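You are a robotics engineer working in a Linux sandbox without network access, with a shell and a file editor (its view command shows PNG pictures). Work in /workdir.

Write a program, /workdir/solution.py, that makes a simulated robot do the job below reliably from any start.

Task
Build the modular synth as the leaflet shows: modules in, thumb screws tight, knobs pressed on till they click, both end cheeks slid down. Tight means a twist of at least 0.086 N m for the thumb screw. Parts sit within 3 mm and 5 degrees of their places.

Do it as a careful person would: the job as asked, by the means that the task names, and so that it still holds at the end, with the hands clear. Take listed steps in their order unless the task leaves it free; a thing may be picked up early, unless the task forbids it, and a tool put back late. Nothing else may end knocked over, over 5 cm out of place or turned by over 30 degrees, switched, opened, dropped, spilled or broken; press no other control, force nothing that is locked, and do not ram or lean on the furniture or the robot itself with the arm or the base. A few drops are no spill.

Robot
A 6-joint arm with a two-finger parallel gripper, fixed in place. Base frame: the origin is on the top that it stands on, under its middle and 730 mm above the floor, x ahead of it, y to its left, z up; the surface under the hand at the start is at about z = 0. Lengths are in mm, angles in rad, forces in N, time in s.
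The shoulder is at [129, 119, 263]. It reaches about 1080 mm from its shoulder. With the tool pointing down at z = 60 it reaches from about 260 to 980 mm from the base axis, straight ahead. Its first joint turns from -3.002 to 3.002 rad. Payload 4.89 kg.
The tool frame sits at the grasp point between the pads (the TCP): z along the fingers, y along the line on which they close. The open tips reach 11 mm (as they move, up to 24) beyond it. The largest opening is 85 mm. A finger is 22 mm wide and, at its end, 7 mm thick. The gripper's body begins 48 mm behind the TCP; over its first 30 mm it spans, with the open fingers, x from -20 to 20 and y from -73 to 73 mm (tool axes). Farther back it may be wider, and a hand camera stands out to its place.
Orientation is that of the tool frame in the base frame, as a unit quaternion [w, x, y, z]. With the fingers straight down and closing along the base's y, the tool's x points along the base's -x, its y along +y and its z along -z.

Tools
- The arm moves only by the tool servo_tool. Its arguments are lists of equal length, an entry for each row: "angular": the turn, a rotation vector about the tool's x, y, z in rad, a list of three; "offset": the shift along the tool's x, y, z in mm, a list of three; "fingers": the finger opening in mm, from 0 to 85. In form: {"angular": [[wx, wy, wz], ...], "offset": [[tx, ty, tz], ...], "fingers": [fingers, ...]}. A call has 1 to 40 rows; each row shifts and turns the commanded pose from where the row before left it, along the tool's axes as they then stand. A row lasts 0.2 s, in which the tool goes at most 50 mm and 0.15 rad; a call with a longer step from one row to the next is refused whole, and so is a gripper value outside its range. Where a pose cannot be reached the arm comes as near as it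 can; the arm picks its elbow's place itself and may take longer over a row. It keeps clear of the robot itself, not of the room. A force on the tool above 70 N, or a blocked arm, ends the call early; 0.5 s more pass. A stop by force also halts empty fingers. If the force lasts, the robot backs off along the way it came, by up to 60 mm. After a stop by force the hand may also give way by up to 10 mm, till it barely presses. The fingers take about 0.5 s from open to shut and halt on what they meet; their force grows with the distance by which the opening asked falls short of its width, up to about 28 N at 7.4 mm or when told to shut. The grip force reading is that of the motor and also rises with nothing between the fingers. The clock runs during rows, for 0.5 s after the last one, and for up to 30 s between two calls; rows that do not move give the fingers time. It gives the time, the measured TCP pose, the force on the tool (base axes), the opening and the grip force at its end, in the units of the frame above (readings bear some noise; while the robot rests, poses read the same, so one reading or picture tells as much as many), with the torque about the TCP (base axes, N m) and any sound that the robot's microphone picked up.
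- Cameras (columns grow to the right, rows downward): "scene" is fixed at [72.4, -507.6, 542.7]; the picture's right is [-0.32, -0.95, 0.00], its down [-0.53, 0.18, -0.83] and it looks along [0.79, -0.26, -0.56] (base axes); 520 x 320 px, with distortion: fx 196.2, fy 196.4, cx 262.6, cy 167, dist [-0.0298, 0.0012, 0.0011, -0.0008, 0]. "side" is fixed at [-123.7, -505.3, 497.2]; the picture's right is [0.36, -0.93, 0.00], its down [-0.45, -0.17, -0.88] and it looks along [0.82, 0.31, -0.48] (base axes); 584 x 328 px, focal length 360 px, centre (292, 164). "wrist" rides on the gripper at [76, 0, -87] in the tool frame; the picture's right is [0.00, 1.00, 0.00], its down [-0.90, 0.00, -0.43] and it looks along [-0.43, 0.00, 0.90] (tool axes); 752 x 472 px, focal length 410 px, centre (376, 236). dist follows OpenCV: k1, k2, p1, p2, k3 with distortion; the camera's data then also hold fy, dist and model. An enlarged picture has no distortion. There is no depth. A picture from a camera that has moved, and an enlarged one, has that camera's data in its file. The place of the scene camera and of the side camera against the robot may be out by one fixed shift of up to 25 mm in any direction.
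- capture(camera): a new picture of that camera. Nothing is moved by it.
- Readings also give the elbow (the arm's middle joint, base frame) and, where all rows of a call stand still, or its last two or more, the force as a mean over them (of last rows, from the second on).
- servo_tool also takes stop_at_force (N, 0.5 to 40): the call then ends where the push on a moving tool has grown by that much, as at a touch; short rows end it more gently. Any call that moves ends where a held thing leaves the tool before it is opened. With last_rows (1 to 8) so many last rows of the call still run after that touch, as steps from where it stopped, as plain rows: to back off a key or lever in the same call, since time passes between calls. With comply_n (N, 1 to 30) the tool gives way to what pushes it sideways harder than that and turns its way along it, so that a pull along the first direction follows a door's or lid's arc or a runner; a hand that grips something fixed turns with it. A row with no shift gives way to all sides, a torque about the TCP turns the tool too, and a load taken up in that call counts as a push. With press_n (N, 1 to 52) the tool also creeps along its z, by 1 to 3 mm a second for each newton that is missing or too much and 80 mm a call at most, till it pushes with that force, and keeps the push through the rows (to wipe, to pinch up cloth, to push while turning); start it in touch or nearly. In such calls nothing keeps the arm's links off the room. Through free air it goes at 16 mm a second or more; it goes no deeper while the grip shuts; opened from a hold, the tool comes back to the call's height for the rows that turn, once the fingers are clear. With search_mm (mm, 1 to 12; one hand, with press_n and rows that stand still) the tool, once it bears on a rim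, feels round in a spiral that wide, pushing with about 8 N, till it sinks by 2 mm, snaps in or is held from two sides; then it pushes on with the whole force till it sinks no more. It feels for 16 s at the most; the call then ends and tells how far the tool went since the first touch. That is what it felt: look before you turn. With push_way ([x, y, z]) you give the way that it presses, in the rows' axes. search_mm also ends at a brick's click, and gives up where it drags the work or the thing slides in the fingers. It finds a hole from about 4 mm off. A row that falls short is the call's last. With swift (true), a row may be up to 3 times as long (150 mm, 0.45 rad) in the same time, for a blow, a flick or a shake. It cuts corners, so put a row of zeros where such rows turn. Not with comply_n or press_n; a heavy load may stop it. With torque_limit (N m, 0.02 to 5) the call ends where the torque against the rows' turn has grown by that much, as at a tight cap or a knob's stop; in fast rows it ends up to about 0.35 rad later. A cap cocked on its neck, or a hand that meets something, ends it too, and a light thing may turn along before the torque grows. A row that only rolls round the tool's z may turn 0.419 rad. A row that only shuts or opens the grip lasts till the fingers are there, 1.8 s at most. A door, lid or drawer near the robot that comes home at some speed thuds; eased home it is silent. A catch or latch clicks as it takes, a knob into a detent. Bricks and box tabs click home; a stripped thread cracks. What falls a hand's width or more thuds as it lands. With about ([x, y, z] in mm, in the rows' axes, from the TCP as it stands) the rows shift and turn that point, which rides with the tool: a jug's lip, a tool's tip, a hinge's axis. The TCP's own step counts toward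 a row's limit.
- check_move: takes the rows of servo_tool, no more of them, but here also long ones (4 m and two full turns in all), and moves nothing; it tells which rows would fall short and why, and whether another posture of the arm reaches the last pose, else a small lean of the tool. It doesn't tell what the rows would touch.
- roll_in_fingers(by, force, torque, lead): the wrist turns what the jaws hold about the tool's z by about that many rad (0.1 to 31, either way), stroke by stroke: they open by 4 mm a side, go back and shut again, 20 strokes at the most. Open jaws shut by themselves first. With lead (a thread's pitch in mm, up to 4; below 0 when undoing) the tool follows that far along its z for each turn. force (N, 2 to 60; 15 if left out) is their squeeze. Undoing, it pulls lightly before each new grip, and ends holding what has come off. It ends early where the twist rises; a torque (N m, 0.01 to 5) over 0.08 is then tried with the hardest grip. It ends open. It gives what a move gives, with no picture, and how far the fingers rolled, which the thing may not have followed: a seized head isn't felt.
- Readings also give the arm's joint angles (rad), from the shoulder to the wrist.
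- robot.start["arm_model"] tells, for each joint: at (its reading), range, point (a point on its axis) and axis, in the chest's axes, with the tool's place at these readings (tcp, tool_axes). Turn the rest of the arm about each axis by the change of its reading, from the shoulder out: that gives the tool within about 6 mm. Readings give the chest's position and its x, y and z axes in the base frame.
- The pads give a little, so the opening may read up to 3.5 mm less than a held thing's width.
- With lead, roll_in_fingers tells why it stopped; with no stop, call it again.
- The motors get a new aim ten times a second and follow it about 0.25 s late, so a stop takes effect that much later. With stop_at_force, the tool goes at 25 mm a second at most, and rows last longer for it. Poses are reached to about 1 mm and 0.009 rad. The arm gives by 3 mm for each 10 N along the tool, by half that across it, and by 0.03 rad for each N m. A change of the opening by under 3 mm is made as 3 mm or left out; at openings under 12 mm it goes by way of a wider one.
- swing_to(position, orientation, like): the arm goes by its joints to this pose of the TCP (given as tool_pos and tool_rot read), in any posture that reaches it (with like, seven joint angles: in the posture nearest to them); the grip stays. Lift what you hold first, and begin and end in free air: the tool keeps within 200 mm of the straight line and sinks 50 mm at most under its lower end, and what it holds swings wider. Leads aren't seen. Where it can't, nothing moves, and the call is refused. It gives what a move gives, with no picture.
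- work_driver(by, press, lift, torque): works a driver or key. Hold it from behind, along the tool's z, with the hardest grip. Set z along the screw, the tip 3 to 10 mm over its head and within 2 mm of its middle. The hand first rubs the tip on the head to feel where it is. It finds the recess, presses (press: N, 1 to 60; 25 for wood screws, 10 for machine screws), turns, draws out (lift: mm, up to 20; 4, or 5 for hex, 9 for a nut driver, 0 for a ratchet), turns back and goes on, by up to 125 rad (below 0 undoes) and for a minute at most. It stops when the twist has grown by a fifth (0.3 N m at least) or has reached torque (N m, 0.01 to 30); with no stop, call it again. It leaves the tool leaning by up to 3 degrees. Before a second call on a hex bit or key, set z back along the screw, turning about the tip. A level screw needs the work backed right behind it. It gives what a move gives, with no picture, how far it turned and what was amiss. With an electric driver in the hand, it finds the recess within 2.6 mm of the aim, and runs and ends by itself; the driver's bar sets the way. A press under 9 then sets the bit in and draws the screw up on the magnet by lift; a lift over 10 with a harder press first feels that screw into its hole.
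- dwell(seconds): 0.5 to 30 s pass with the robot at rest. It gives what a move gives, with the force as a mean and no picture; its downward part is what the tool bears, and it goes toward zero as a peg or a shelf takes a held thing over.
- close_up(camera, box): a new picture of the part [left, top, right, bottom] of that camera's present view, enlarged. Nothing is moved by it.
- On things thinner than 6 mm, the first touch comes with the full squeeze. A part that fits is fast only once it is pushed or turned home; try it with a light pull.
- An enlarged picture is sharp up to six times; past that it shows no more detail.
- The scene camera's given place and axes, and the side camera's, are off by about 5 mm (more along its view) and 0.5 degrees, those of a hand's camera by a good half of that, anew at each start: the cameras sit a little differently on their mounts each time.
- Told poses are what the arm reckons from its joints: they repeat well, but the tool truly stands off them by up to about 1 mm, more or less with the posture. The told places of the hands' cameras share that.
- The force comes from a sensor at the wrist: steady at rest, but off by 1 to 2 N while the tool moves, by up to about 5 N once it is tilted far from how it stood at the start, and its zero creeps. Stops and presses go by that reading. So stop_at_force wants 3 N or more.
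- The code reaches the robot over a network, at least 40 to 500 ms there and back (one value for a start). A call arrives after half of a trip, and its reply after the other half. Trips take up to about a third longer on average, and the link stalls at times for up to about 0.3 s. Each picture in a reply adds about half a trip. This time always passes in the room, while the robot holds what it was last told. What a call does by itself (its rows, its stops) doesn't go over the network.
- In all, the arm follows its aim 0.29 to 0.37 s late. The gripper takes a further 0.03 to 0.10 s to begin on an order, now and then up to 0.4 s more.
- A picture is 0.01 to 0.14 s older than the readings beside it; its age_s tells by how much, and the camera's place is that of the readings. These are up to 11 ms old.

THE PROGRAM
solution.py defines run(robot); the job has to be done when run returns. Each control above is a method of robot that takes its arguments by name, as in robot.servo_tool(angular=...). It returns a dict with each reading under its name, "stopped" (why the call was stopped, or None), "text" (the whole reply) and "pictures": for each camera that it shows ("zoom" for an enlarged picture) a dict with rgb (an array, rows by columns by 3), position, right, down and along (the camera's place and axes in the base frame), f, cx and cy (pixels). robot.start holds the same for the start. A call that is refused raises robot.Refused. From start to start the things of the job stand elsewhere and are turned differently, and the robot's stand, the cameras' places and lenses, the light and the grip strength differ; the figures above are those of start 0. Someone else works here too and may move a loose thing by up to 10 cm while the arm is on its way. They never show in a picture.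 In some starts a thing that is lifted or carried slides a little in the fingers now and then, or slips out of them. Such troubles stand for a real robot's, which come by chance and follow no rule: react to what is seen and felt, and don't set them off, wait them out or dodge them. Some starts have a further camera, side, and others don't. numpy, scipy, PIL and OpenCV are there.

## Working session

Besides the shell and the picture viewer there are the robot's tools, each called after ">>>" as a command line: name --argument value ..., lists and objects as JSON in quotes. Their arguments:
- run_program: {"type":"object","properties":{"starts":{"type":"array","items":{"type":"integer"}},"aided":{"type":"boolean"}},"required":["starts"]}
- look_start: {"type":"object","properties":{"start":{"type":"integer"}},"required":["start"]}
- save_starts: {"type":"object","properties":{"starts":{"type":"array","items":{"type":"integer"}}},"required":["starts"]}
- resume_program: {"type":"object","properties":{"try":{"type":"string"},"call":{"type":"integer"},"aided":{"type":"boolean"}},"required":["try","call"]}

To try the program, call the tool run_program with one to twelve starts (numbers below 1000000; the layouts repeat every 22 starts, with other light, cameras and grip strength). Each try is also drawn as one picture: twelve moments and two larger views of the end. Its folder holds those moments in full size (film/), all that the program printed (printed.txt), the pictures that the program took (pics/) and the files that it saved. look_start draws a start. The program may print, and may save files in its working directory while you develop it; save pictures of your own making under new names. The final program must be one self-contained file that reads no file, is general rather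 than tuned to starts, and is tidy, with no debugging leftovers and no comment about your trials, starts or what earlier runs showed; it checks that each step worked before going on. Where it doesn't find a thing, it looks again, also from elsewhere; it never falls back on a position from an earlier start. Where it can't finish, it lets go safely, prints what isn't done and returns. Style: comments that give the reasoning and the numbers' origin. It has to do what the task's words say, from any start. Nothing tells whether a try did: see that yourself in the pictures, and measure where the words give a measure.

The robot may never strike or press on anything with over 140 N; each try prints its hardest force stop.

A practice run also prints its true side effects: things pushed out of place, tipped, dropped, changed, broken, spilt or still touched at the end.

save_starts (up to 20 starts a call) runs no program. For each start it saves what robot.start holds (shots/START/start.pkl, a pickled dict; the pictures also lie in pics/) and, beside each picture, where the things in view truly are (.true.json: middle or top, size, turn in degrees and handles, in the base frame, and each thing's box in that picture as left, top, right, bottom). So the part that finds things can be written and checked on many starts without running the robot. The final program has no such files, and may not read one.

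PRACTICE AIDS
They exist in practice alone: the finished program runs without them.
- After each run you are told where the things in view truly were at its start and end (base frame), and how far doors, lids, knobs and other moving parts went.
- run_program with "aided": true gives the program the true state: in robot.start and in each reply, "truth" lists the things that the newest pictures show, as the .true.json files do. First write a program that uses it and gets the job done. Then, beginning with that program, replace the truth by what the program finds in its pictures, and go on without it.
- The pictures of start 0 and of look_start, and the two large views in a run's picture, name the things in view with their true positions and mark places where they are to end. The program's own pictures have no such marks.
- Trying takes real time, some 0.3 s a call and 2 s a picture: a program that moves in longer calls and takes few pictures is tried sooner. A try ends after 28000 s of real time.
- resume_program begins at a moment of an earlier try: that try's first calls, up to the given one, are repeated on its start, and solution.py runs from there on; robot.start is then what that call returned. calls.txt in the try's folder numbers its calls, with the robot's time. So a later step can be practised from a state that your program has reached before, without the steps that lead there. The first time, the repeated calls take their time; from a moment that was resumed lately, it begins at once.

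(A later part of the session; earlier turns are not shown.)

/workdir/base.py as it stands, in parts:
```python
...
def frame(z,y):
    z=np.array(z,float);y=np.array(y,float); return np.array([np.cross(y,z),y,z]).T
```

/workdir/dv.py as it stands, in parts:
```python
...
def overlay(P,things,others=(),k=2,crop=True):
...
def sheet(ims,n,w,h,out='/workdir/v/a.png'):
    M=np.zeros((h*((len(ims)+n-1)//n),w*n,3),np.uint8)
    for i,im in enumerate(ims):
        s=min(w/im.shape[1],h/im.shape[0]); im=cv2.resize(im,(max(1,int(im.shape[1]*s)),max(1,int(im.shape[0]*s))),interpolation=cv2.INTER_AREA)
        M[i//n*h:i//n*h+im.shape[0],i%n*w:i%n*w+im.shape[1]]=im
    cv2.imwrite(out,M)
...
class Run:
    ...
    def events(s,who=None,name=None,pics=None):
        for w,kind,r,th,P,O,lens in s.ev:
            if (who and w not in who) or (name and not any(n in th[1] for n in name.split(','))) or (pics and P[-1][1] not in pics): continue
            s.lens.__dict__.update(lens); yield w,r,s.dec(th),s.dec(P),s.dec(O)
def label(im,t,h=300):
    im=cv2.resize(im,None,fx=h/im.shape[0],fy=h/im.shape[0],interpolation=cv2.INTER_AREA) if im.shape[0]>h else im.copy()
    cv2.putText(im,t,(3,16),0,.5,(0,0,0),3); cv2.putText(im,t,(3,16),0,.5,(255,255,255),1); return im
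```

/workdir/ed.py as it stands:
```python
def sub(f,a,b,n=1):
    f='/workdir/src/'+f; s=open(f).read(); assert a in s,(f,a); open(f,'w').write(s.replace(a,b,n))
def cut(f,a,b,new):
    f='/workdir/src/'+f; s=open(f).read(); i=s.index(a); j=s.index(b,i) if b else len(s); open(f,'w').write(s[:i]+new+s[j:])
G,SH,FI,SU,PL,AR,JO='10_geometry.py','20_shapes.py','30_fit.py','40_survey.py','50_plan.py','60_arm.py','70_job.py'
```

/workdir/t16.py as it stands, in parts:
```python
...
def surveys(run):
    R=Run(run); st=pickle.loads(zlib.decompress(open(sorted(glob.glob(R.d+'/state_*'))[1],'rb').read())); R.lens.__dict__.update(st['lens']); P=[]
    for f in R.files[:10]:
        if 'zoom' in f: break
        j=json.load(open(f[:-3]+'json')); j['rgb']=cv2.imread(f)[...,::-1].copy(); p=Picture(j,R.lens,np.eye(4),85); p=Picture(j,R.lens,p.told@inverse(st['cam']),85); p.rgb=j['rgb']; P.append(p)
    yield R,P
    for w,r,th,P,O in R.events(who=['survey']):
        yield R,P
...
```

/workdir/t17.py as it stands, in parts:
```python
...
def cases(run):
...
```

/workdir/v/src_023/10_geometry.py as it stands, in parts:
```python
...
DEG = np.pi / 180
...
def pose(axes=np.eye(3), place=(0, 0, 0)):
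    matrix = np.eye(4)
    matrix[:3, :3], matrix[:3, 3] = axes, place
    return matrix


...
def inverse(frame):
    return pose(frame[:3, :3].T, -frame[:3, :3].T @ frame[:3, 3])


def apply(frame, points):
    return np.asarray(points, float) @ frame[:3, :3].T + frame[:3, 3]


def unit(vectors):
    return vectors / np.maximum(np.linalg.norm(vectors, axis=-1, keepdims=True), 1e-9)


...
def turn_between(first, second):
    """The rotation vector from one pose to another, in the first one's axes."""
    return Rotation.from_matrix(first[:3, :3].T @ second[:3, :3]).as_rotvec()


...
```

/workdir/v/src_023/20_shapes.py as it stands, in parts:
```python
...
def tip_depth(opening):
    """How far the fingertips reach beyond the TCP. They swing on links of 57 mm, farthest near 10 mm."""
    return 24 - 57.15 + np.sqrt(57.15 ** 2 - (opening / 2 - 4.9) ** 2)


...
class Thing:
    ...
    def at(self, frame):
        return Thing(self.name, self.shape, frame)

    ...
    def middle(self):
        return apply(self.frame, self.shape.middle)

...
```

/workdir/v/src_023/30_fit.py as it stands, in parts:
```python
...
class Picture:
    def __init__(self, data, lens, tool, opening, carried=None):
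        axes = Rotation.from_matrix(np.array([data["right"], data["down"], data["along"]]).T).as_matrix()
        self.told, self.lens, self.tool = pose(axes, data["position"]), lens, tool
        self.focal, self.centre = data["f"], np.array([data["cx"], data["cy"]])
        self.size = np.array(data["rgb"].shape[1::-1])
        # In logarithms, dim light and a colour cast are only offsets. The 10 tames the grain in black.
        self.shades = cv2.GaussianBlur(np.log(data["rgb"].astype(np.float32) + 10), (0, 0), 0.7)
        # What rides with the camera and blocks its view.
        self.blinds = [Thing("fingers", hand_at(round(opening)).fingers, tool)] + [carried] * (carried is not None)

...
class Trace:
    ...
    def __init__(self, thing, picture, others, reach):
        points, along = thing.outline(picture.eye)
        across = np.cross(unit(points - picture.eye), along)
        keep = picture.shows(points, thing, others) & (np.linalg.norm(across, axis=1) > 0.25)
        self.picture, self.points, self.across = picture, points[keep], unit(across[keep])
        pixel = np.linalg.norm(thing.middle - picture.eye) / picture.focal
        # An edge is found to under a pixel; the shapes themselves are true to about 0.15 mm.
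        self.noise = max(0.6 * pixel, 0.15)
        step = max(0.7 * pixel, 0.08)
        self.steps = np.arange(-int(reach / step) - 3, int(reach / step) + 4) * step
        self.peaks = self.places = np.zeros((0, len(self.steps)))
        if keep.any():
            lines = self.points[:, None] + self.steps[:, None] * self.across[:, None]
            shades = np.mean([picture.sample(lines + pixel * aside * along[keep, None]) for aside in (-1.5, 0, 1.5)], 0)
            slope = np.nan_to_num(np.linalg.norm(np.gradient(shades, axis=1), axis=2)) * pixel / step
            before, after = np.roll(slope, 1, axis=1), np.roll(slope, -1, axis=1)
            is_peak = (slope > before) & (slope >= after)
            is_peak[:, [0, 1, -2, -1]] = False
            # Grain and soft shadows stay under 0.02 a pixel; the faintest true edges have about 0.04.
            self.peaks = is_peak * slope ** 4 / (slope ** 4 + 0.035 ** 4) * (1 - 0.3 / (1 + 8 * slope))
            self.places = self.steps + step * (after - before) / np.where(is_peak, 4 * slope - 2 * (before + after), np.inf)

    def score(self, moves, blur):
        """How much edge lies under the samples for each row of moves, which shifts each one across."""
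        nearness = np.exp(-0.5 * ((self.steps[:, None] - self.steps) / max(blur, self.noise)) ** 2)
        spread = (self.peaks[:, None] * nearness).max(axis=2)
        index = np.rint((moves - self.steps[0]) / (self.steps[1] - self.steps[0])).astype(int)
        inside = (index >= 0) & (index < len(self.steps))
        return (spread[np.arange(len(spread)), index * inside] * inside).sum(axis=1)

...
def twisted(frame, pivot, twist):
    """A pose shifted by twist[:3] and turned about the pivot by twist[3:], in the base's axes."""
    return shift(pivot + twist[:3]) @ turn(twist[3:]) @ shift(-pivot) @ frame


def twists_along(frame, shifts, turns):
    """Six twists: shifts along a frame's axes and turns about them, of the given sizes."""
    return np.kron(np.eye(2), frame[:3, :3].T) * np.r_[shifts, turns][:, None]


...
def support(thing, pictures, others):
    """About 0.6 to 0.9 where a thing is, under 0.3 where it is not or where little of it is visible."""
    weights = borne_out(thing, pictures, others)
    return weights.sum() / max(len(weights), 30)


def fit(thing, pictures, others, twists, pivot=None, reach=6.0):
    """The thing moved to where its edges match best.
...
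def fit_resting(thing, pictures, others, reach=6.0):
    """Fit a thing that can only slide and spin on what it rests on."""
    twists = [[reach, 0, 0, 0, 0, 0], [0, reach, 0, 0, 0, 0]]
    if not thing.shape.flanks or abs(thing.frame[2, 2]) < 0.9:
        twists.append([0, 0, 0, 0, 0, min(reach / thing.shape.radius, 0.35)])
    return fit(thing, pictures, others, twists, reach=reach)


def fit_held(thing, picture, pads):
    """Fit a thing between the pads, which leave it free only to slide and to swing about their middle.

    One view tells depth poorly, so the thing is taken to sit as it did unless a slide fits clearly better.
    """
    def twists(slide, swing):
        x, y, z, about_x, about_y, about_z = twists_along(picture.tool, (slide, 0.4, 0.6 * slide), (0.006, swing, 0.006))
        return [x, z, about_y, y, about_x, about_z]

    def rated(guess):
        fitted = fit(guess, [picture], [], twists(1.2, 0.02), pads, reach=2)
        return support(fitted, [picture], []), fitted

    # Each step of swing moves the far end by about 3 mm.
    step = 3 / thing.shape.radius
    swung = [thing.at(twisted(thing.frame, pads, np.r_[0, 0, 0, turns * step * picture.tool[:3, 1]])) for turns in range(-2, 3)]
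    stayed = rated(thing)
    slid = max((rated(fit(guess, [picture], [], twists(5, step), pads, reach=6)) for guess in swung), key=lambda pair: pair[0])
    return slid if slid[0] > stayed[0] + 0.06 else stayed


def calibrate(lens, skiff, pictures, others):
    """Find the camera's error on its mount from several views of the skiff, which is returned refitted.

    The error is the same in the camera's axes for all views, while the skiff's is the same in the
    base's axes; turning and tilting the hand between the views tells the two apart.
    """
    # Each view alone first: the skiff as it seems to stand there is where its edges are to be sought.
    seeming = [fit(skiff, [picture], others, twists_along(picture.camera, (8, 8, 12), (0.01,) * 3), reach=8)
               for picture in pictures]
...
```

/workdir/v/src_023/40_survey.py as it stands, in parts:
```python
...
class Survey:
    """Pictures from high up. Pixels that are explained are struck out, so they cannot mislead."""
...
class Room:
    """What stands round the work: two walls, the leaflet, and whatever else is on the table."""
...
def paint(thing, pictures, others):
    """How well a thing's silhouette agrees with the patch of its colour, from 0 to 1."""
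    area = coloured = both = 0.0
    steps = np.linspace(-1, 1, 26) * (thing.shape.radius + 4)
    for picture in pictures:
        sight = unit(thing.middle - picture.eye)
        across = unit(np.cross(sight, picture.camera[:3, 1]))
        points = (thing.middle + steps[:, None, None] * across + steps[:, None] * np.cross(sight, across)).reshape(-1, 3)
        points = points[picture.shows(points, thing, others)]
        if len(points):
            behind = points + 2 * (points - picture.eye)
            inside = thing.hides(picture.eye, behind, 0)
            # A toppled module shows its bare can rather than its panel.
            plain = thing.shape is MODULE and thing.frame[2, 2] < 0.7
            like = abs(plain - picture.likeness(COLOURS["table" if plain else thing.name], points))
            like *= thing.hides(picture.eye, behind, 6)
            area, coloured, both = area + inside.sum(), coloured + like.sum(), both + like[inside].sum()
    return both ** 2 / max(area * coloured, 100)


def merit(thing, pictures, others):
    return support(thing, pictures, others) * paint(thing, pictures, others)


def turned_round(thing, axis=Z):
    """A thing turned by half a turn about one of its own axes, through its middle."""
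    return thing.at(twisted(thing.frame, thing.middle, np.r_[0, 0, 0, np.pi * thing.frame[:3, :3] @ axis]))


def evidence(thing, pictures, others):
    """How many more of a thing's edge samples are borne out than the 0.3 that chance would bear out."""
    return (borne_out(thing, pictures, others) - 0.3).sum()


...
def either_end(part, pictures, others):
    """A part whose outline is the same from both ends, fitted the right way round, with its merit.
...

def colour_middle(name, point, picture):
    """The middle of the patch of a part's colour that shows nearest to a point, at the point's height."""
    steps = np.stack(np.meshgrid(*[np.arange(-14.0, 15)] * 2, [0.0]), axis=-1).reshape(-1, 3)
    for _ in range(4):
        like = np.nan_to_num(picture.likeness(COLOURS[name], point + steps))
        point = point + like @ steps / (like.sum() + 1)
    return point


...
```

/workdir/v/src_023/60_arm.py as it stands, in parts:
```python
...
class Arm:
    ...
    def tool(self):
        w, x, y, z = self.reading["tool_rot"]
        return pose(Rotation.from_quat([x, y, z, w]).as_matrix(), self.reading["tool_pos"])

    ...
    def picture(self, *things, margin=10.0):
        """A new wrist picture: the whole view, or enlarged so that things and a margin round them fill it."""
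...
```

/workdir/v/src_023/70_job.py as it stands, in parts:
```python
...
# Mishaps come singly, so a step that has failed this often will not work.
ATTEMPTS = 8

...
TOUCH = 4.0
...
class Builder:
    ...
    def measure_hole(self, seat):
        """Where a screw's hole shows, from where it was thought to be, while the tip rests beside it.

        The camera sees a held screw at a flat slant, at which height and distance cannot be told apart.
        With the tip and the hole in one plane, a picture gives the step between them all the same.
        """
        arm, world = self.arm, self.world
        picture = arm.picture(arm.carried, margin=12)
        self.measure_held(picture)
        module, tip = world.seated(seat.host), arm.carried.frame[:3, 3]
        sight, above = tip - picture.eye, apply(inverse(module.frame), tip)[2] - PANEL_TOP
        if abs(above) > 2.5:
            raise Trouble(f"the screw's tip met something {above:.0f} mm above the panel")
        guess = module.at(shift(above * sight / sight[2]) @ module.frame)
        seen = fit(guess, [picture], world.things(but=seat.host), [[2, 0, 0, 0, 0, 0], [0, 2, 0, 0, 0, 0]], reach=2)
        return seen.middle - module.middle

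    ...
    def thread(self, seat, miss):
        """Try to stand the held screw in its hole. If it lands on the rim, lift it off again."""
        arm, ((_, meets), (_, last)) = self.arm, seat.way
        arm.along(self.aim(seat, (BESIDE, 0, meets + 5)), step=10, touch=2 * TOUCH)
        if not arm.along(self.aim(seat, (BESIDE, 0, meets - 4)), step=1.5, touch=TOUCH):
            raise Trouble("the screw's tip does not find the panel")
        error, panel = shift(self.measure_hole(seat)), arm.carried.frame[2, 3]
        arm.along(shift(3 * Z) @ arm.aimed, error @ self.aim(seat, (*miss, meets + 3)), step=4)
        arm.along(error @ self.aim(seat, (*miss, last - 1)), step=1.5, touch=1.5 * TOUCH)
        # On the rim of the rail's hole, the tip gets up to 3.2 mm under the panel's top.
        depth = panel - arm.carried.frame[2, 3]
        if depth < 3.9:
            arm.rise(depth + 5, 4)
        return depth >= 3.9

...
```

```bash
cd /workdir && cat > /tmp/e.py <<'EOF'
from ed import *
cut(FI,'def fit_held(','def calibrate(','''def fit_held(thing, picture, pads):
    """Fit a thing between the pads, which leave it free only to slide and to swing about their middle.

    One view tells depth poorly. So the thing is taken to sit as it did unless a slide fits clearly
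    better, and to slide only up or down, as its weight or a touch would move it.
    """
    closing = picture.tool[:3, 1]
    ahead = unit(np.cross(closing, Z))
    axes = pose(np.c_[ahead, closing, np.cross(ahead, closing)])

    def fitted(guess, slide, swing, reach):
        x, y, z, about_x, about_y, about_z = twists_along(axes, (1.2, 0.4, slide), (0.006, swing, 0.006))
        return fit(guess, [picture], [], [x, z, about_y, y, about_x, about_z], pads, reach)

    def rated(guess):
        seen = fitted(guess, 0.8, 0.02, 2)
        return support(seen, [picture], []), seen

    # Each step of swing moves the far end by about 3 mm.
    step = 3 / thing.shape.radius
    swung = [thing.at(twisted(thing.frame, pads, np.r_[0, 0, 0, turns * step * closing])) for turns in range(-2, 3)]
    stayed, slid = rated(thing), max((rated(fitted(guess, 7, step, 6)) for guess in swung), key=lambda pair: pair[0])
    return slid if slid[0] > stayed[0] + 0.06 else stayed


''')
EOF
./py /tmp/e.py
cat > t18.py <<'EOF'
from t17 import *
rows=[]
for run in sys.argv[1:]:
  for p,pr,th,(T,tilt),w,first,r in cases(run):
    if not first or np.linalg.norm(pr.middle-T)>20: continue
    pads=apply(p.tool,(tip_depth(w)-6)*Z); s,f=fit_held(pr,p,pads); rot=lambda a:np.linalg.norm(turn_between(a.frame,pr.frame))/DEG
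    e=[np.linalg.norm(t.middle-T) for t in (pr,th,f)]; rows.append(e)
    if max(e)>2.8 or rot(f)>2.5 or s<.6: print(run[4:],p.index,th.name,f'prior {e[0]:.1f} old {e[1]:.1f} ({r:.2f}, {rot(th):.1f}) new {e[2]:.1f} ({s:.2f}, {rot(f):.1f}) tilt {tilt}',flush=True)
print(len(rows),np.mean(rows,0))
EOF
(./py t18.py $(cd runs; ls -d 023_*) > /tmp/o1 &  ./py t18.py $(cd runs; ls -d 022_*) > /tmp/o2; wait); cat /tmp/o1 /tmp/o2
```

```text
start11 24 filter prior 7.1 old 0.4 (0.78, 0.3) new 0.4 (0.78, 0.3) tilt 0
start12 88 yellow knob prior 1.1 old 5.2 (0.76, 4.8) new 2.4 (0.84, 0.6) tilt 0
start12 138 cheek prior 1.7 old 3.5 (0.91, 1.0) new 2.2 (0.82, 1.0) tilt 0
start3 42 screw prior 1.9 old 8.7 (0.80, 3.1) new 4.1 (0.73, 0.5) tilt 2
start3 56 screw prior 0.7 old 7.9 (0.79, 2.5) new 3.1 (0.72, 0.5) tilt 2
start3 82 red knob prior 1.5 old 1.5 (0.66, 2.6) new 3.6 (0.77, 0.1) tilt 0
start3 103 yellow knob prior 1.9 old 2.7 (0.79, 0.2) new 3.2 (0.80, 0.2) tilt 1
start4 80 red knob prior 0.3 old 2.0 (0.88, 2.8) new 2.1 (0.88, 2.7) tilt 3
start5 87 screw prior 0.8 old 1.1 (0.85, 3.5) new 1.1 (0.85, 3.5) tilt 1
start6 94 screw prior 1.1 old 0.9 (0.80, 2.5) new 0.8 (0.83, 3.9) tilt 4
start6 112 screw prior 1.8 old 2.9 (0.81, 22.8) new 2.6 (0.81, 22.6) tilt 25
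start6 180 cheek prior 4.9 old 2.1 (0.89, 2.9) new 2.7 (0.88, 2.5) tilt 2
start6 211 cheek prior 0.7 old 4.5 (0.83, 2.6) new 2.0 (0.76, 1.0) tilt 1
start7 146 cheek prior 0.8 old 2.0 (0.91, 1.2) new 5.1 (0.89, 3.9) tilt 0
start8 48 amplifier prior 7.0 old 1.5 (0.85, 0.1) new 1.5 (0.85, 0.1) tilt 0
start9 44 screw prior 0.6 old 2.8 (0.88, 2.4) new 2.8 (0.88, 2.4) tilt 1
start9 81 screw prior 1.2 old 5.7 (0.80, 2.7) new 2.3 (0.77, 0.6) tilt 1
185 [1.13 1.35 1.36]
start15 76 screw prior 2.8 old 1.0 (0.83, 0.6) new 1.0 (0.82, 0.6) tilt 1
start16 59 amplifier prior 4.0 old 0.6 (0.83, 0.1) new 0.5 (0.83, 0.1) tilt 0
start17 65 screw prior 1.3 old 4.8 (0.78, 4.8) new 2.1 (0.76, 5.8) tilt 2
start17 75 screw prior 1.0 old 1.3 (0.70, 0.8) new 2.7 (0.78, 3.6) tilt 2
start17 128 blue knob prior 3.4 old 1.3 (0.83, 0.2) new 1.2 (0.84, 0.1) tilt 1
start19 42 screw prior 1.9 old 4.8 (0.86, 3.3) new 3.5 (0.85, 2.1) tilt 2
start19 137 screw prior 1.4 old 2.9 (0.84, 2.3) new 1.8 (0.80, 0.5) tilt 2
start19 147 red knob prior 1.1 old 2.9 (0.88, 0.4) new 2.8 (0.88, 0.4) tilt 1
start19 221 blue knob prior 3.5 old 4.2 (0.77, 4.5) new 2.8 (0.84, 0.5) tilt 0
start19 254 blue knob prior 4.7 old 5.1 (0.77, 4.9) new 2.6 (0.83, 0.5) tilt 1
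start19 286 blue knob prior 5.0 old 2.3 (0.79, 2.9) new 2.5 (0.83, 0.2) tilt 0
start19 319 blue knob prior 4.9 old 1.6 (0.70, 3.2) new 2.9 (0.82, 0.6) tilt 0
start19 352 blue knob prior 4.7 old 3.3 (0.74, 3.6) new 2.3 (0.81, 0.8) tilt 0
start19 385 blue knob prior 6.7 old 4.8 (0.74, 4.8) new 2.6 (0.82, 0.5) tilt 0
start19 417 blue knob prior 7.3 old 5.1 (0.71, 4.3) new 2.5 (0.81, 0.3) tilt 1
start20 67 screw prior 1.2 old 3.0 (0.78, 1.0) new 1.1 (0.77, 1.1) tilt 2
start20 193 cheek prior 3.0 old 1.4 (0.88, 1.4) new 1.4 (0.88, 1.2) tilt 1
100 [1.61 1.49 1.34]
```

```bash
cd /workdir && cp -r src v/src_024a && cat > /tmp/e.py <<'EOF'
from ed import *
sub(FI,'''self.shades = cv2.GaussianBlur(np.log(data["rgb"].astype(np.float32) + 10), (0, 0), 0.7)''','''self.shades = np.log(cv2.GaussianBlur(data["rgb"].astype(np.float32), (0, 0), 0.7) + 10)''')
cut(FI,'            slope = np.nan_to_num(','\n    def score(','''            # An edge is judged in logarithms, but placed in plain values: in logarithms, blur would
            # shift it to its dark side.
            slope, plain = (np.nan_to_num(np.linalg.norm(np.gradient(values, axis=1), axis=2)) * pixel / step
                            for values in (shades, np.exp(shades)))
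            before, after = np.roll(plain, 1, axis=1), np.roll(plain, -1, axis=1)
            is_peak = (plain > before) & (plain >= after)
            is_peak[:, [0, 1, -2, -1]] = False
            # Grain and soft shadows stay under 0.02 a pixel; the faintest true edges have about 0.04.
            self.peaks = is_peak * slope ** 4 / (slope ** 4 + 0.035 ** 4) * (1 - 0.3 / (1 + 8 * slope))
            self.places = self.steps + step * (after - before) / np.where(is_peak, 4 * plain - 2 * (before + after), np.inf)
''')
EOF
./py /tmp/e.py
(./py t18.py $(cd runs; ls -d 023_*) > /tmp/o1 &  ./py t18.py $(cd runs; ls -d 022_*) > /tmp/o2; wait); cat /tmp/o1 /tmp/o2; grep -c -- '-> False height' runs/023*/log.txt; grep -B12 -- '-> False height' runs/023*/log.txt | grep ' lower ' | cut -c1-100
```

```text
start11 24 filter prior 7.1 old 0.4 (0.78, 0.3) new 0.4 (0.83, 0.3) tilt 0
start12 88 yellow knob prior 1.1 old 5.2 (0.76, 4.8) new 2.1 (0.86, 0.6) tilt 0
start12 138 cheek prior 1.7 old 3.5 (0.91, 1.0) new 2.1 (0.83, 0.9) tilt 0
start3 42 screw prior 1.9 old 8.7 (0.80, 3.1) new 2.6 (0.88, 0.8) tilt 2
start3 56 screw prior 0.7 old 7.9 (0.79, 2.5) new 2.0 (0.88, 0.6) tilt 2
start4 80 red knob prior 0.3 old 2.0 (0.88, 2.8) new 1.9 (0.88, 2.9) tilt 3
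start5 87 screw prior 0.8 old 1.1 (0.85, 3.5) new 0.9 (0.83, 4.3) tilt 1
start6 94 screw prior 1.1 old 0.9 (0.80, 2.5) new 1.0 (0.86, 4.4) tilt 4
start6 112 screw prior 1.8 old 2.9 (0.81, 22.8) new 1.0 (0.72, 22.1) tilt 25
start6 180 cheek prior 4.9 old 2.1 (0.89, 2.9) new 2.3 (0.89, 2.1) tilt 2
start6 211 cheek prior 0.7 old 4.5 (0.83, 2.6) new 2.0 (0.91, 0.5) tilt 1
start7 146 cheek prior 0.8 old 2.0 (0.91, 1.2) new 5.4 (0.88, 3.3) tilt 0
start8 48 amplifier prior 7.0 old 1.5 (0.85, 0.1) new 1.3 (0.88, 0.2) tilt 0
start9 81 screw prior 1.2 old 5.7 (0.80, 2.7) new 1.5 (0.84, 1.4) tilt 1
185 [1.13 1.35 1.21]
start15 76 screw prior 2.8 old 1.0 (0.83, 0.6) new 1.1 (0.83, 0.2) tilt 1
start16 59 amplifier prior 4.0 old 0.6 (0.83, 0.1) new 0.6 (0.87, 0.1) tilt 0
start17 65 screw prior 1.3 old 4.8 (0.78, 4.8) new 0.8 (0.84, 5.6) tilt 2
start17 128 blue knob prior 3.4 old 1.3 (0.83, 0.2) new 1.2 (0.87, 0.3) tilt 1
start19 42 screw prior 1.9 old 4.8 (0.86, 3.3) new 2.9 (0.86, 2.5) tilt 2
start19 137 screw prior 1.4 old 2.9 (0.84, 2.3) new 1.6 (0.84, 1.2) tilt 2
start19 147 red knob prior 1.1 old 2.9 (0.88, 0.4) new 2.6 (0.87, 0.5) tilt 1
start19 221 blue knob prior 3.5 old 4.2 (0.77, 4.5) new 2.7 (0.84, 0.5) tilt 0
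start19 254 blue knob prior 4.7 old 5.1 (0.77, 4.9) new 2.5 (0.82, 0.5) tilt 1
start19 286 blue knob prior 5.0 old 2.3 (0.79, 2.9) new 2.3 (0.82, 0.2) tilt 0
start19 319 blue knob prior 4.9 old 1.6 (0.70, 3.2) new 2.6 (0.81, 0.6) tilt 0
start19 352 blue knob prior 4.7 old 3.3 (0.74, 3.6) new 2.1 (0.81, 0.7) tilt 0
start19 385 blue knob prior 6.7 old 4.8 (0.74, 4.8) new 2.4 (0.82, 0.5) tilt 0
start19 417 blue knob prior 7.3 old 5.1 (0.71, 4.3) new 2.3 (0.82, 0.4) tilt 1
start20 67 screw prior 1.2 old 3.0 (0.78, 1.0) new 1.4 (0.82, 1.7) tilt 2
start20 193 cheek prior 3.0 old 1.4 (0.88, 1.4) new 0.5 (0.85, 0.8) tilt 1
100 [1.61 1.49 1.25]
runs/023_start1/log.txt:0
runs/023_start10/log.txt:0
runs/023_start11/log.txt:7
runs/023_start12/log.txt:0
runs/023_start2/log.txt:22
runs/023_start3/log.txt:8
runs/023_start4/log.txt:6
runs/023_start5/log.txt:1
runs/023_start6/log.txt:2
runs/023_start7/log.txt:7
runs/023_start8/log.txt:11
runs/023_start9/log.txt:4
```

```bash
cd /workdir && cat > /tmp/t.py <<'EOF'
from t17 import *
ims=[]
for run,pics in (('023_start7',(146,147)),('023_start9',(193,))):
  for p,pr,th,(T,tilt),w,first,r in cases(run):
    if p.index not in pics: continue
    pads=apply(p.tool,(tip_depth(w)-6)*Z)
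    x, y, z, about_x, about_y, about_z = twists_along(p.tool, (1.2, 0.4, .8), (0.006, .02, 0.006))
    st=fit(pr,[p],[],[x, z, about_y, y, about_x, about_z],pads,reach=2)
    for n,t in (('prior',pr),('stay',st),('new',fit_held(pr,p,pads)[1])):
        print(run,p.index,n,round(support(t,[p],[]),2),(inverse(p.tool)@t.frame)[:3,2],apply(inverse(p.tool),t.middle), apply(inverse(p.tool),T))
        ims.append(label(overlay(p,[t],k=2),f'{run[4:]} {p.index} {n}',600))
sheet(ims,9,210,800)
EOF
./py /tmp/t.py
```

```text
023_start7 146 prior 0.53 [ 0.  0. -1.] [ 8.    0.   36.92] [ 7.66 -0.1  37.67]
023_start7 146 stay 0.71 [-0.  0. -1.] [ 7.6   0.26 37.48] [ 7.66 -0.1  37.67]
023_start7 146 new 0.88 [ 0.06  0.   -1.  ] [ 4.91  0.51 42.25] [ 7.66 -0.1  37.67]
023_start7 147 prior 0.82 [ 0.02 -0.   -1.  ] [ 6.87  0.88 39.24] [ 7.62  0.08 36.87]
023_start7 147 stay 0.89 [ 0.02 -0.   -1.  ] [ 6.83  0.86 38.84] [ 7.62  0.08 36.87]
023_start7 147 new 0.89 [ 0.02 -0.   -1.  ] [ 6.83  0.86 38.84] [ 7.62  0.08 36.87]
023_start9 193 prior 0.51 [-0.06  0.   -1.  ] [10.18  0.79 38.5 ] [ 8.86 -0.26 37.35]
023_start9 193 stay 0.73 [-0.09  0.   -1.  ] [ 9.82  0.5  36.52] [ 8.86 -0.26 37.35]
023_start9 193 new 0.85 [-0.07  0.   -1.  ] [10.11  0.61 34.91] [ 8.86 -0.26 37.35]
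```

View /workdir/v/a.png

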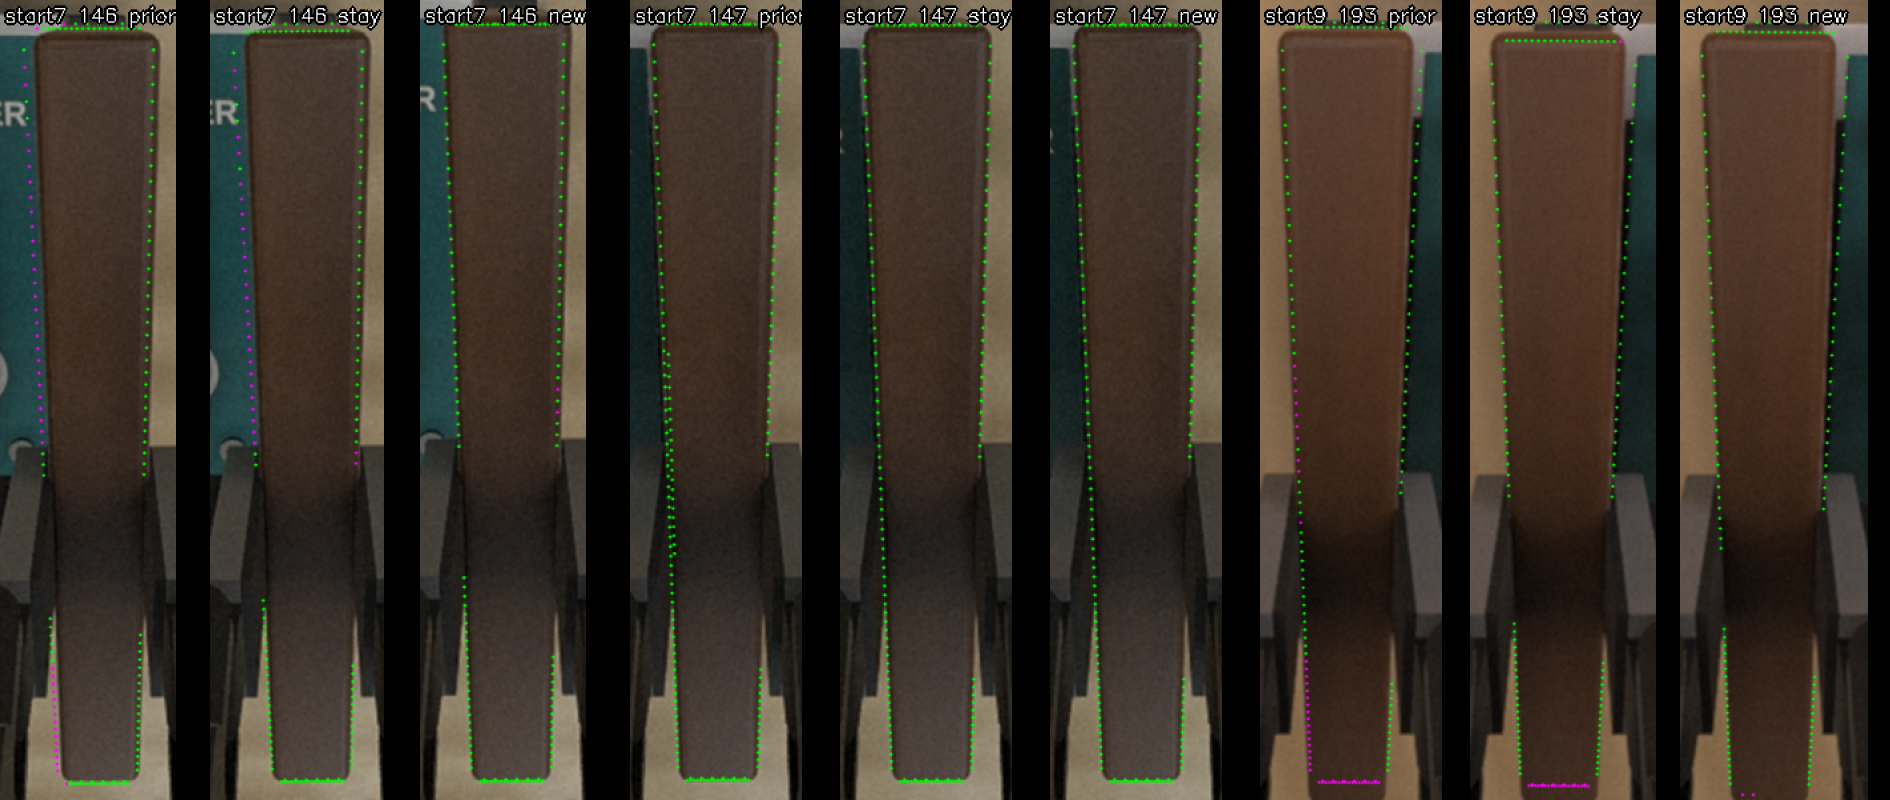

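```bash
cd /workdir && cat > /tmp/e.py <<'EOF'
from ed import *
cut(FI,'    axes = pose(np.c_[ahead, closing','    return slid if','''    x, y, z, *abouts = twists_along(pose(np.c_[ahead, closing, np.cross(ahead, closing)]), (1.2, 1.0, 1.0), (0.006, 0.02, 0.006))

    def rated(guess):
        seen = fit(guess, [picture], [], [x, y, z, *abouts], pads, reach=2)
        return support(seen, [picture], []), seen

    # Each step of swing moves the far end by about 3 mm. A slide of over 7 mm would have dropped it.
    step = np.r_[0, 0, 0, 3 / thing.shape.radius * closing]
    swung = [fit(thing.at(twisted(thing.frame, pads, turns * step)), [picture], [], [x, 7 * z, step, y / 2], pads) for turns in range(-2, 3)]
    stayed, slid = rated(thing), max(map(rated, swung), key=lambda pair: pair[0])
''')
EOF
./py /tmp/e.py
(./py t18.py $(cd runs; ls -d 023_*) > /tmp/o1 &  ./py t18.py $(cd runs; ls -d 022_*) > /tmp/o2; wait); cat /tmp/o1 /tmp/o2
```

```text
start11 24 filter prior 7.1 old 0.4 (0.78, 0.3) new 0.4 (0.83, 0.3) tilt 0
start12 88 yellow knob prior 1.1 old 5.2 (0.76, 4.8) new 1.7 (0.85, 0.6) tilt 0
start12 138 cheek prior 1.7 old 3.5 (0.91, 1.0) new 2.0 (0.87, 1.1) tilt 0
start3 42 screw prior 1.9 old 8.7 (0.80, 3.1) new 2.7 (0.88, 0.4) tilt 2
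start3 56 screw prior 0.7 old 7.9 (0.79, 2.5) new 2.0 (0.87, 0.2) tilt 2
start4 80 red knob prior 0.3 old 2.0 (0.88, 2.8) new 1.9 (0.88, 2.7) tilt 3
start4 144 cheek prior 0.5 old 1.8 (0.86, 0.3) new 2.9 (0.89, 1.0) tilt 1
start6 94 screw prior 1.1 old 0.9 (0.80, 2.5) new 1.1 (0.86, 4.4) tilt 4
start6 112 screw prior 1.8 old 2.9 (0.81, 22.8) new 2.1 (0.75, 22.4) tilt 25
start6 180 cheek prior 4.9 old 2.1 (0.89, 2.9) new 1.7 (0.88, 1.3) tilt 2
start6 211 cheek prior 0.7 old 4.5 (0.83, 2.6) new 2.3 (0.78, 0.4) tilt 1
start8 48 amplifier prior 7.0 old 1.5 (0.85, 0.1) new 1.3 (0.88, 0.2) tilt 0
start9 81 screw prior 1.2 old 5.7 (0.80, 2.7) new 1.6 (0.83, 1.0) tilt 1
185 [1.13 1.35 1.29]
start15 76 screw prior 2.8 old 1.0 (0.83, 0.6) new 1.1 (0.83, 0.2) tilt 1
start16 59 amplifier prior 4.0 old 0.6 (0.83, 0.1) new 0.6 (0.87, 0.1) tilt 0
start17 65 screw prior 1.3 old 4.8 (0.78, 4.8) new 0.9 (0.83, 5.6) tilt 2
start17 128 blue knob prior 3.4 old 1.3 (0.83, 0.2) new 1.0 (0.87, 0.1) tilt 1
start19 42 screw prior 1.9 old 4.8 (0.86, 3.3) new 2.9 (0.86, 2.5) tilt 2
start19 137 screw prior 1.4 old 2.9 (0.84, 2.3) new 1.8 (0.84, 1.1) tilt 2
start19 147 red knob prior 1.1 old 2.9 (0.88, 0.4) new 2.2 (0.87, 0.5) tilt 1
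start19 161 yellow knob prior 1.6 old 2.6 (0.83, 0.6) new 3.1 (0.87, 0.6) tilt 0
start19 221 blue knob prior 3.5 old 4.2 (0.77, 4.5) new 2.7 (0.84, 0.5) tilt 0
start19 254 blue knob prior 4.7 old 5.1 (0.77, 4.9) new 2.5 (0.82, 0.5) tilt 1
start19 286 blue knob prior 5.0 old 2.3 (0.79, 2.9) new 2.0 (0.83, 0.7) tilt 0
start19 319 blue knob prior 4.9 old 1.6 (0.70, 3.2) new 2.7 (0.82, 0.6) tilt 0
start19 352 blue knob prior 4.7 old 3.3 (0.74, 3.6) new 2.3 (0.81, 0.8) tilt 0
start19 385 blue knob prior 6.7 old 4.8 (0.74, 4.8) new 2.5 (0.83, 0.4) tilt 0
start19 417 blue knob prior 7.3 old 5.1 (0.71, 4.3) new 2.3 (0.82, 0.4) tilt 1
start20 67 screw prior 1.2 old 3.0 (0.78, 1.0) new 1.2 (0.84, 1.4) tilt 2
start20 193 cheek prior 3.0 old 1.4 (0.88, 1.4) new 1.2 (0.90, 0.5) tilt 1
100 [1.61 1.49 1.28]
```

```bash
cd /workdir && cat > /tmp/e.py <<'EOF'
from ed import *
cut(SU,'''    for picture in pictures:
        seen = fit_resting(part, [picture], others, 8)''','def colour_middle','''    fits = []
    for picture in pictures:
        seen = fit_resting(part, [picture], others, 8)
        fits.append([fit_resting(end, [picture], others, 2) for end in (seen, *(turned_round(seen, axis) for axis in axes))])
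        leads += [evidence(end, [picture], others) for end in fits[-1]]
    chosen = [ends[leads.argmax()] for ends in fits]
    return max(((merit(end, [picture], others), end) for end, picture in zip(chosen, pictures)), key=lambda pair: pair[0])


''')
sub(JO,'meets - 4)), step=1.5, touch=TOUCH','meets - 7)), step=1.5, touch=TOUCH')
sub(JO,'abs(above) > 2.5','abs(above) > 3.5')
sub(JO,'ATTEMPTS = 8','ATTEMPTS = 12')
EOF
./py /tmp/e.py
cat > /tmp/t.py <<'EOF'
from dv import *
o=collections.defaultdict(list)
for run in sys.argv[1:]:
    for w,r,th,P,O in Run(run).events(who=['either']):
        s,f=either_end(th,P,O); o[th.name].append((round(r,2),round(float(s),2)))
        if np.linalg.norm(turn_between(th.frame,f.frame))>.2 and not th.shape.flanks or th.stage!=f.stage: print('DIFF',run,P[0].index,th.name)
for k,v in o.items(): v=np.array(v); print(k,len(v),'old',np.sort(v[:,0])[:5],'new',np.sort(v[:,1])[:5],v.mean(0))
EOF
(./py /tmp/t.py $(cd runs; ls -d 023_*) > /tmp/o1 &  ./py /tmp/t.py $(cd runs; ls -d 022_*) > /tmp/o2; wait); cat /tmp/o1 /tmp/o2; grep -h -o 'far.*' runs/02[23]*/log.txt | sort | uniq -c | head -5; for r in runs/02[23]*; do echo $r $(grep -h -o 'leaflet.*' $r/log.txt | head -4); done; cat shots/6/pics/000_side.true.json | head -c 1500
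```

```text
oscillator 12 old [0.65 0.67 0.68 0.68 0.7 ] new [0.63 0.63 0.65 0.66 0.68] [0.7  0.68]
filter 20 old [0.41 0.44 0.45 0.48 0.49] new [0.44 0.44 0.46 0.49 0.5 ] [0.55 0.56]
envelope 16 old [0.61 0.61 0.62 0.64 0.65] new [0.6  0.61 0.62 0.64 0.64] [0.66 0.66]
amplifier 13 old [0.55 0.58 0.59 0.6  0.6 ] new [0.58 0.6  0.6  0.61 0.62] [0.62 0.63]
red knob 30 old [0.21 0.39 0.53 0.57 0.59] new [0.21 0.39 0.54 0.57 0.6 ] [0.66 0.67]
cheek 33 old [0.31 0.33 0.34 0.34 0.36] new [0.42 0.44 0.44 0.46 0.47] [0.49 0.57]
yellow knob 24 old [0.68 0.7  0.7  0.7  0.71] new [0.69 0.7  0.71 0.71 0.72] [0.73 0.73]
blue knob 25 old [0.63 0.63 0.66 0.67 0.67] new [0.64 0.64 0.66 0.67 0.67] [0.69 0.69]
white knob 25 old [0.62 0.65 0.67 0.67 0.68] new [0.62 0.64 0.67 0.67 0.68] [0.72 0.72]
      1 far 1040.0 leaflet [ 609.9 -497.1]
      1 far 1040.0 leaflet [ 610.1 -443.8]
      1 far 1040.0 leaflet [ 610.1 -496.8]
      1 far 1040.0 leaflet [ 610.2 -497.3]
      1 far 1040.0 leaflet [ 610.5 -497.2]
runs/022_start13 leaflet [ 663.8 -452.8] leaflet [ 663.4 -453.4] leaflet [ 663.3 -451.8] leaflet [ 663.7 -452.8]
runs/022_start14 leaflet [ 537.3 -495. ] leaflet [ 538.1 -497.3] leaflet [ 546.7 -496.7] leaflet [ 537. -494.3]
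runs/022_start15 leaflet [ 610.2 -444.2] leaflet [ 610.1 -443.8] leaflet [ 609.9 -444.2]
runs/022_start16 leaflet [ 603. -493.3] leaflet [ 602.7 -489.1] leaflet [ 602.3 -492. ] leaflet [ 602.8 -493.9]
runs/022_start17 leaflet [ 591.8 -473.4] leaflet [ 599.8 -474.4]
runs/022_start18 leaflet [ 611.6 -445.7] leaflet [ 612.1 -447.1] leaflet [ 610.9 -445.4] leaflet [ 611.8 -446.1]
runs/022_start19 leaflet [ 548.6 -487.9] leaflet [ 549.6 -488.8] leaflet [ 551.3 -492.5] leaflet [ 549.1 -489.1]
runs/022_start20 leaflet [ 592.3 -448.7] leaflet [ 578.6 -449.5] leaflet [ 590.1 -447.6] leaflet [ 589.4 -443.7]
runs/023_start1 leaflet [ 709.3 -498.7] leaflet [ 708.3 -499.1] leaflet [ 708.8 -498.9] leaflet [ 709.4 -498.8]
runs/023_start10 leaflet [ 734.6 -439.2] leaflet [ 734.8 -439.7]
runs/023_start11 leaflet [ 625.8 -452.4] leaflet [ 626.6 -453.2]
runs/023_start12 leaflet [ 561.3 -446.2]
runs/023_start2 leaflet [ 610.1 -497.6] leaflet [ 609.9 -494.7] leaflet [ 617.1 -499.6]
runs/023_start3 leaflet [ 661.8 -496.4]
runs/023_start4 leaflet [ 610.2 -447. ]
runs/023_start5 leaflet [ 609.4 -447.3] leaflet [ 610.5 -447.4] leaflet [ 609.1 -446.5] leaflet [ 610. -447.]
runs/023_start6 leaflet [ 694.7 -484.4] leaflet [ 686.8 -485.7] leaflet [ 687.5 -485.9] leaflet [ 690.5 -497. ]
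runs/023_start7 leaflet [ 659.6 -446.5]
runs/023_start8 leaflet [ 610.1 -496.8] leaflet [ 610.5 -497.2] leaflet [ 608.9 -497.1] leaflet [ 610.2 -497.3]
runs/023_start9 leaflet [ 560.6 -443.7] leaflet [ 561.1 -445.9] leaflet [ 560.5 -443.4] leaflet [ 561.4 -445. ]
{"time_s": 0.0, "things": [{"name": "synth skiff", "centre": [540.0, -285.0, 30.0], "size": [248.0, 138.0, 59.0], "yaw": -179.0, "tilt": 0, "foot_top_z": [0.0, 59.0], "box": [241, 173, 315, 233]}, {"name": "oscillator module", "centre": [361.0, -251.0, 24.0], "size": [50.0, 128.0, 47.0], "yaw": 169.0, "tilt": 0, "foot_top_z": [0.0, 47.0], "box": [214, 220, 295, 254]}, {"name": "filter module", "centre": [933.0, -334.0, 24.0], "size": [50.0, 128.0, 47.0], "yaw": 8.0, "tilt": 0, "foot_top_z": [0.0, 47.0], "box": [280, 148, 324, 166]}, {"name": "envelope module", "centre": [260.0, -276.0, 24.0], "size": [50.0, 128.0, 47.0], "yaw": 164.0, "tilt": 0, "foot_top_z": [0.0, 47.0], "box": [218, 247, 312, 290]}, {"name": "amplifier module", "centre": [769.0, -280.0, 24.0], "size": [50.0, 128.0, 47.0], "yaw": 100.0, "tilt": 0, "foot_top_z": [0.0, 47.0], "box": [270, 161, 294, 173]}, {"name": "wooden end cheek", "centre": [802.0, -448.0, 28.0], "size": [16.0, 138.0, 56.0], "yaw": -90.0, "tilt": 0, "foot_top_z": [0.0, 56.0], "box": [339, 150, 350, 183]}, {"name": "wooden end cheek", "centre": [335.0, -438.0, 28.0], "size": [16.0, 138.0, 56.0], "yaw": -90.0, "tilt": 0, "foot_top_z": [0.0, 56.0], "box": [357, 209, 381, 276]}, {"name": "thumb screw", "centre": [804.0, -366.0, 8.0], "size": [16.0, 16.0, 24.0], "yaw": -128.0, "tilt": 91, "foot_top_z": [0.0, 16.0], "box": [310, 170, 319, 176]}, {"name": "thumb screw", "centre": [760.0, -410.0, 8.0], "size": [16.0, 16.0, 24.0], "yaw": -98.0, "til
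```

```bash
cd /workdir && cat > /tmp/t.py <<'EOF'
from t16 import *
ims=[]
for run in ('023_start6','023_start10','022_start19','022_start20'):
    R,P=next(surveys(run)); S=Survey(P); room=Room(S); print(run,room.side,room.leaflet.frame[:3,3],support(room.leaflet,P,[]))
    for i in (4,6,9): ims.append(label(overlay(P[min(i,len(P)-1)],[room.leaflet],k=1,crop=False),f'{run} {i}',472))
sheet(ims,3,600,377)
EOF
./py /tmp/t.py
```

```text
023_start6 -694.0 [ 686.43 -484.76    0.  ] 0.5490201554143406
023_start10 -644.0 [ 734.58 -439.21    0.  ] 0.5640396297699606
022_start19 -694.0 [ 548.51 -487.62    0.  ] 0.5837211368905078
022_start20 -646.0 [ 589.57 -443.55    0.  ] 0.46583756711785634
```

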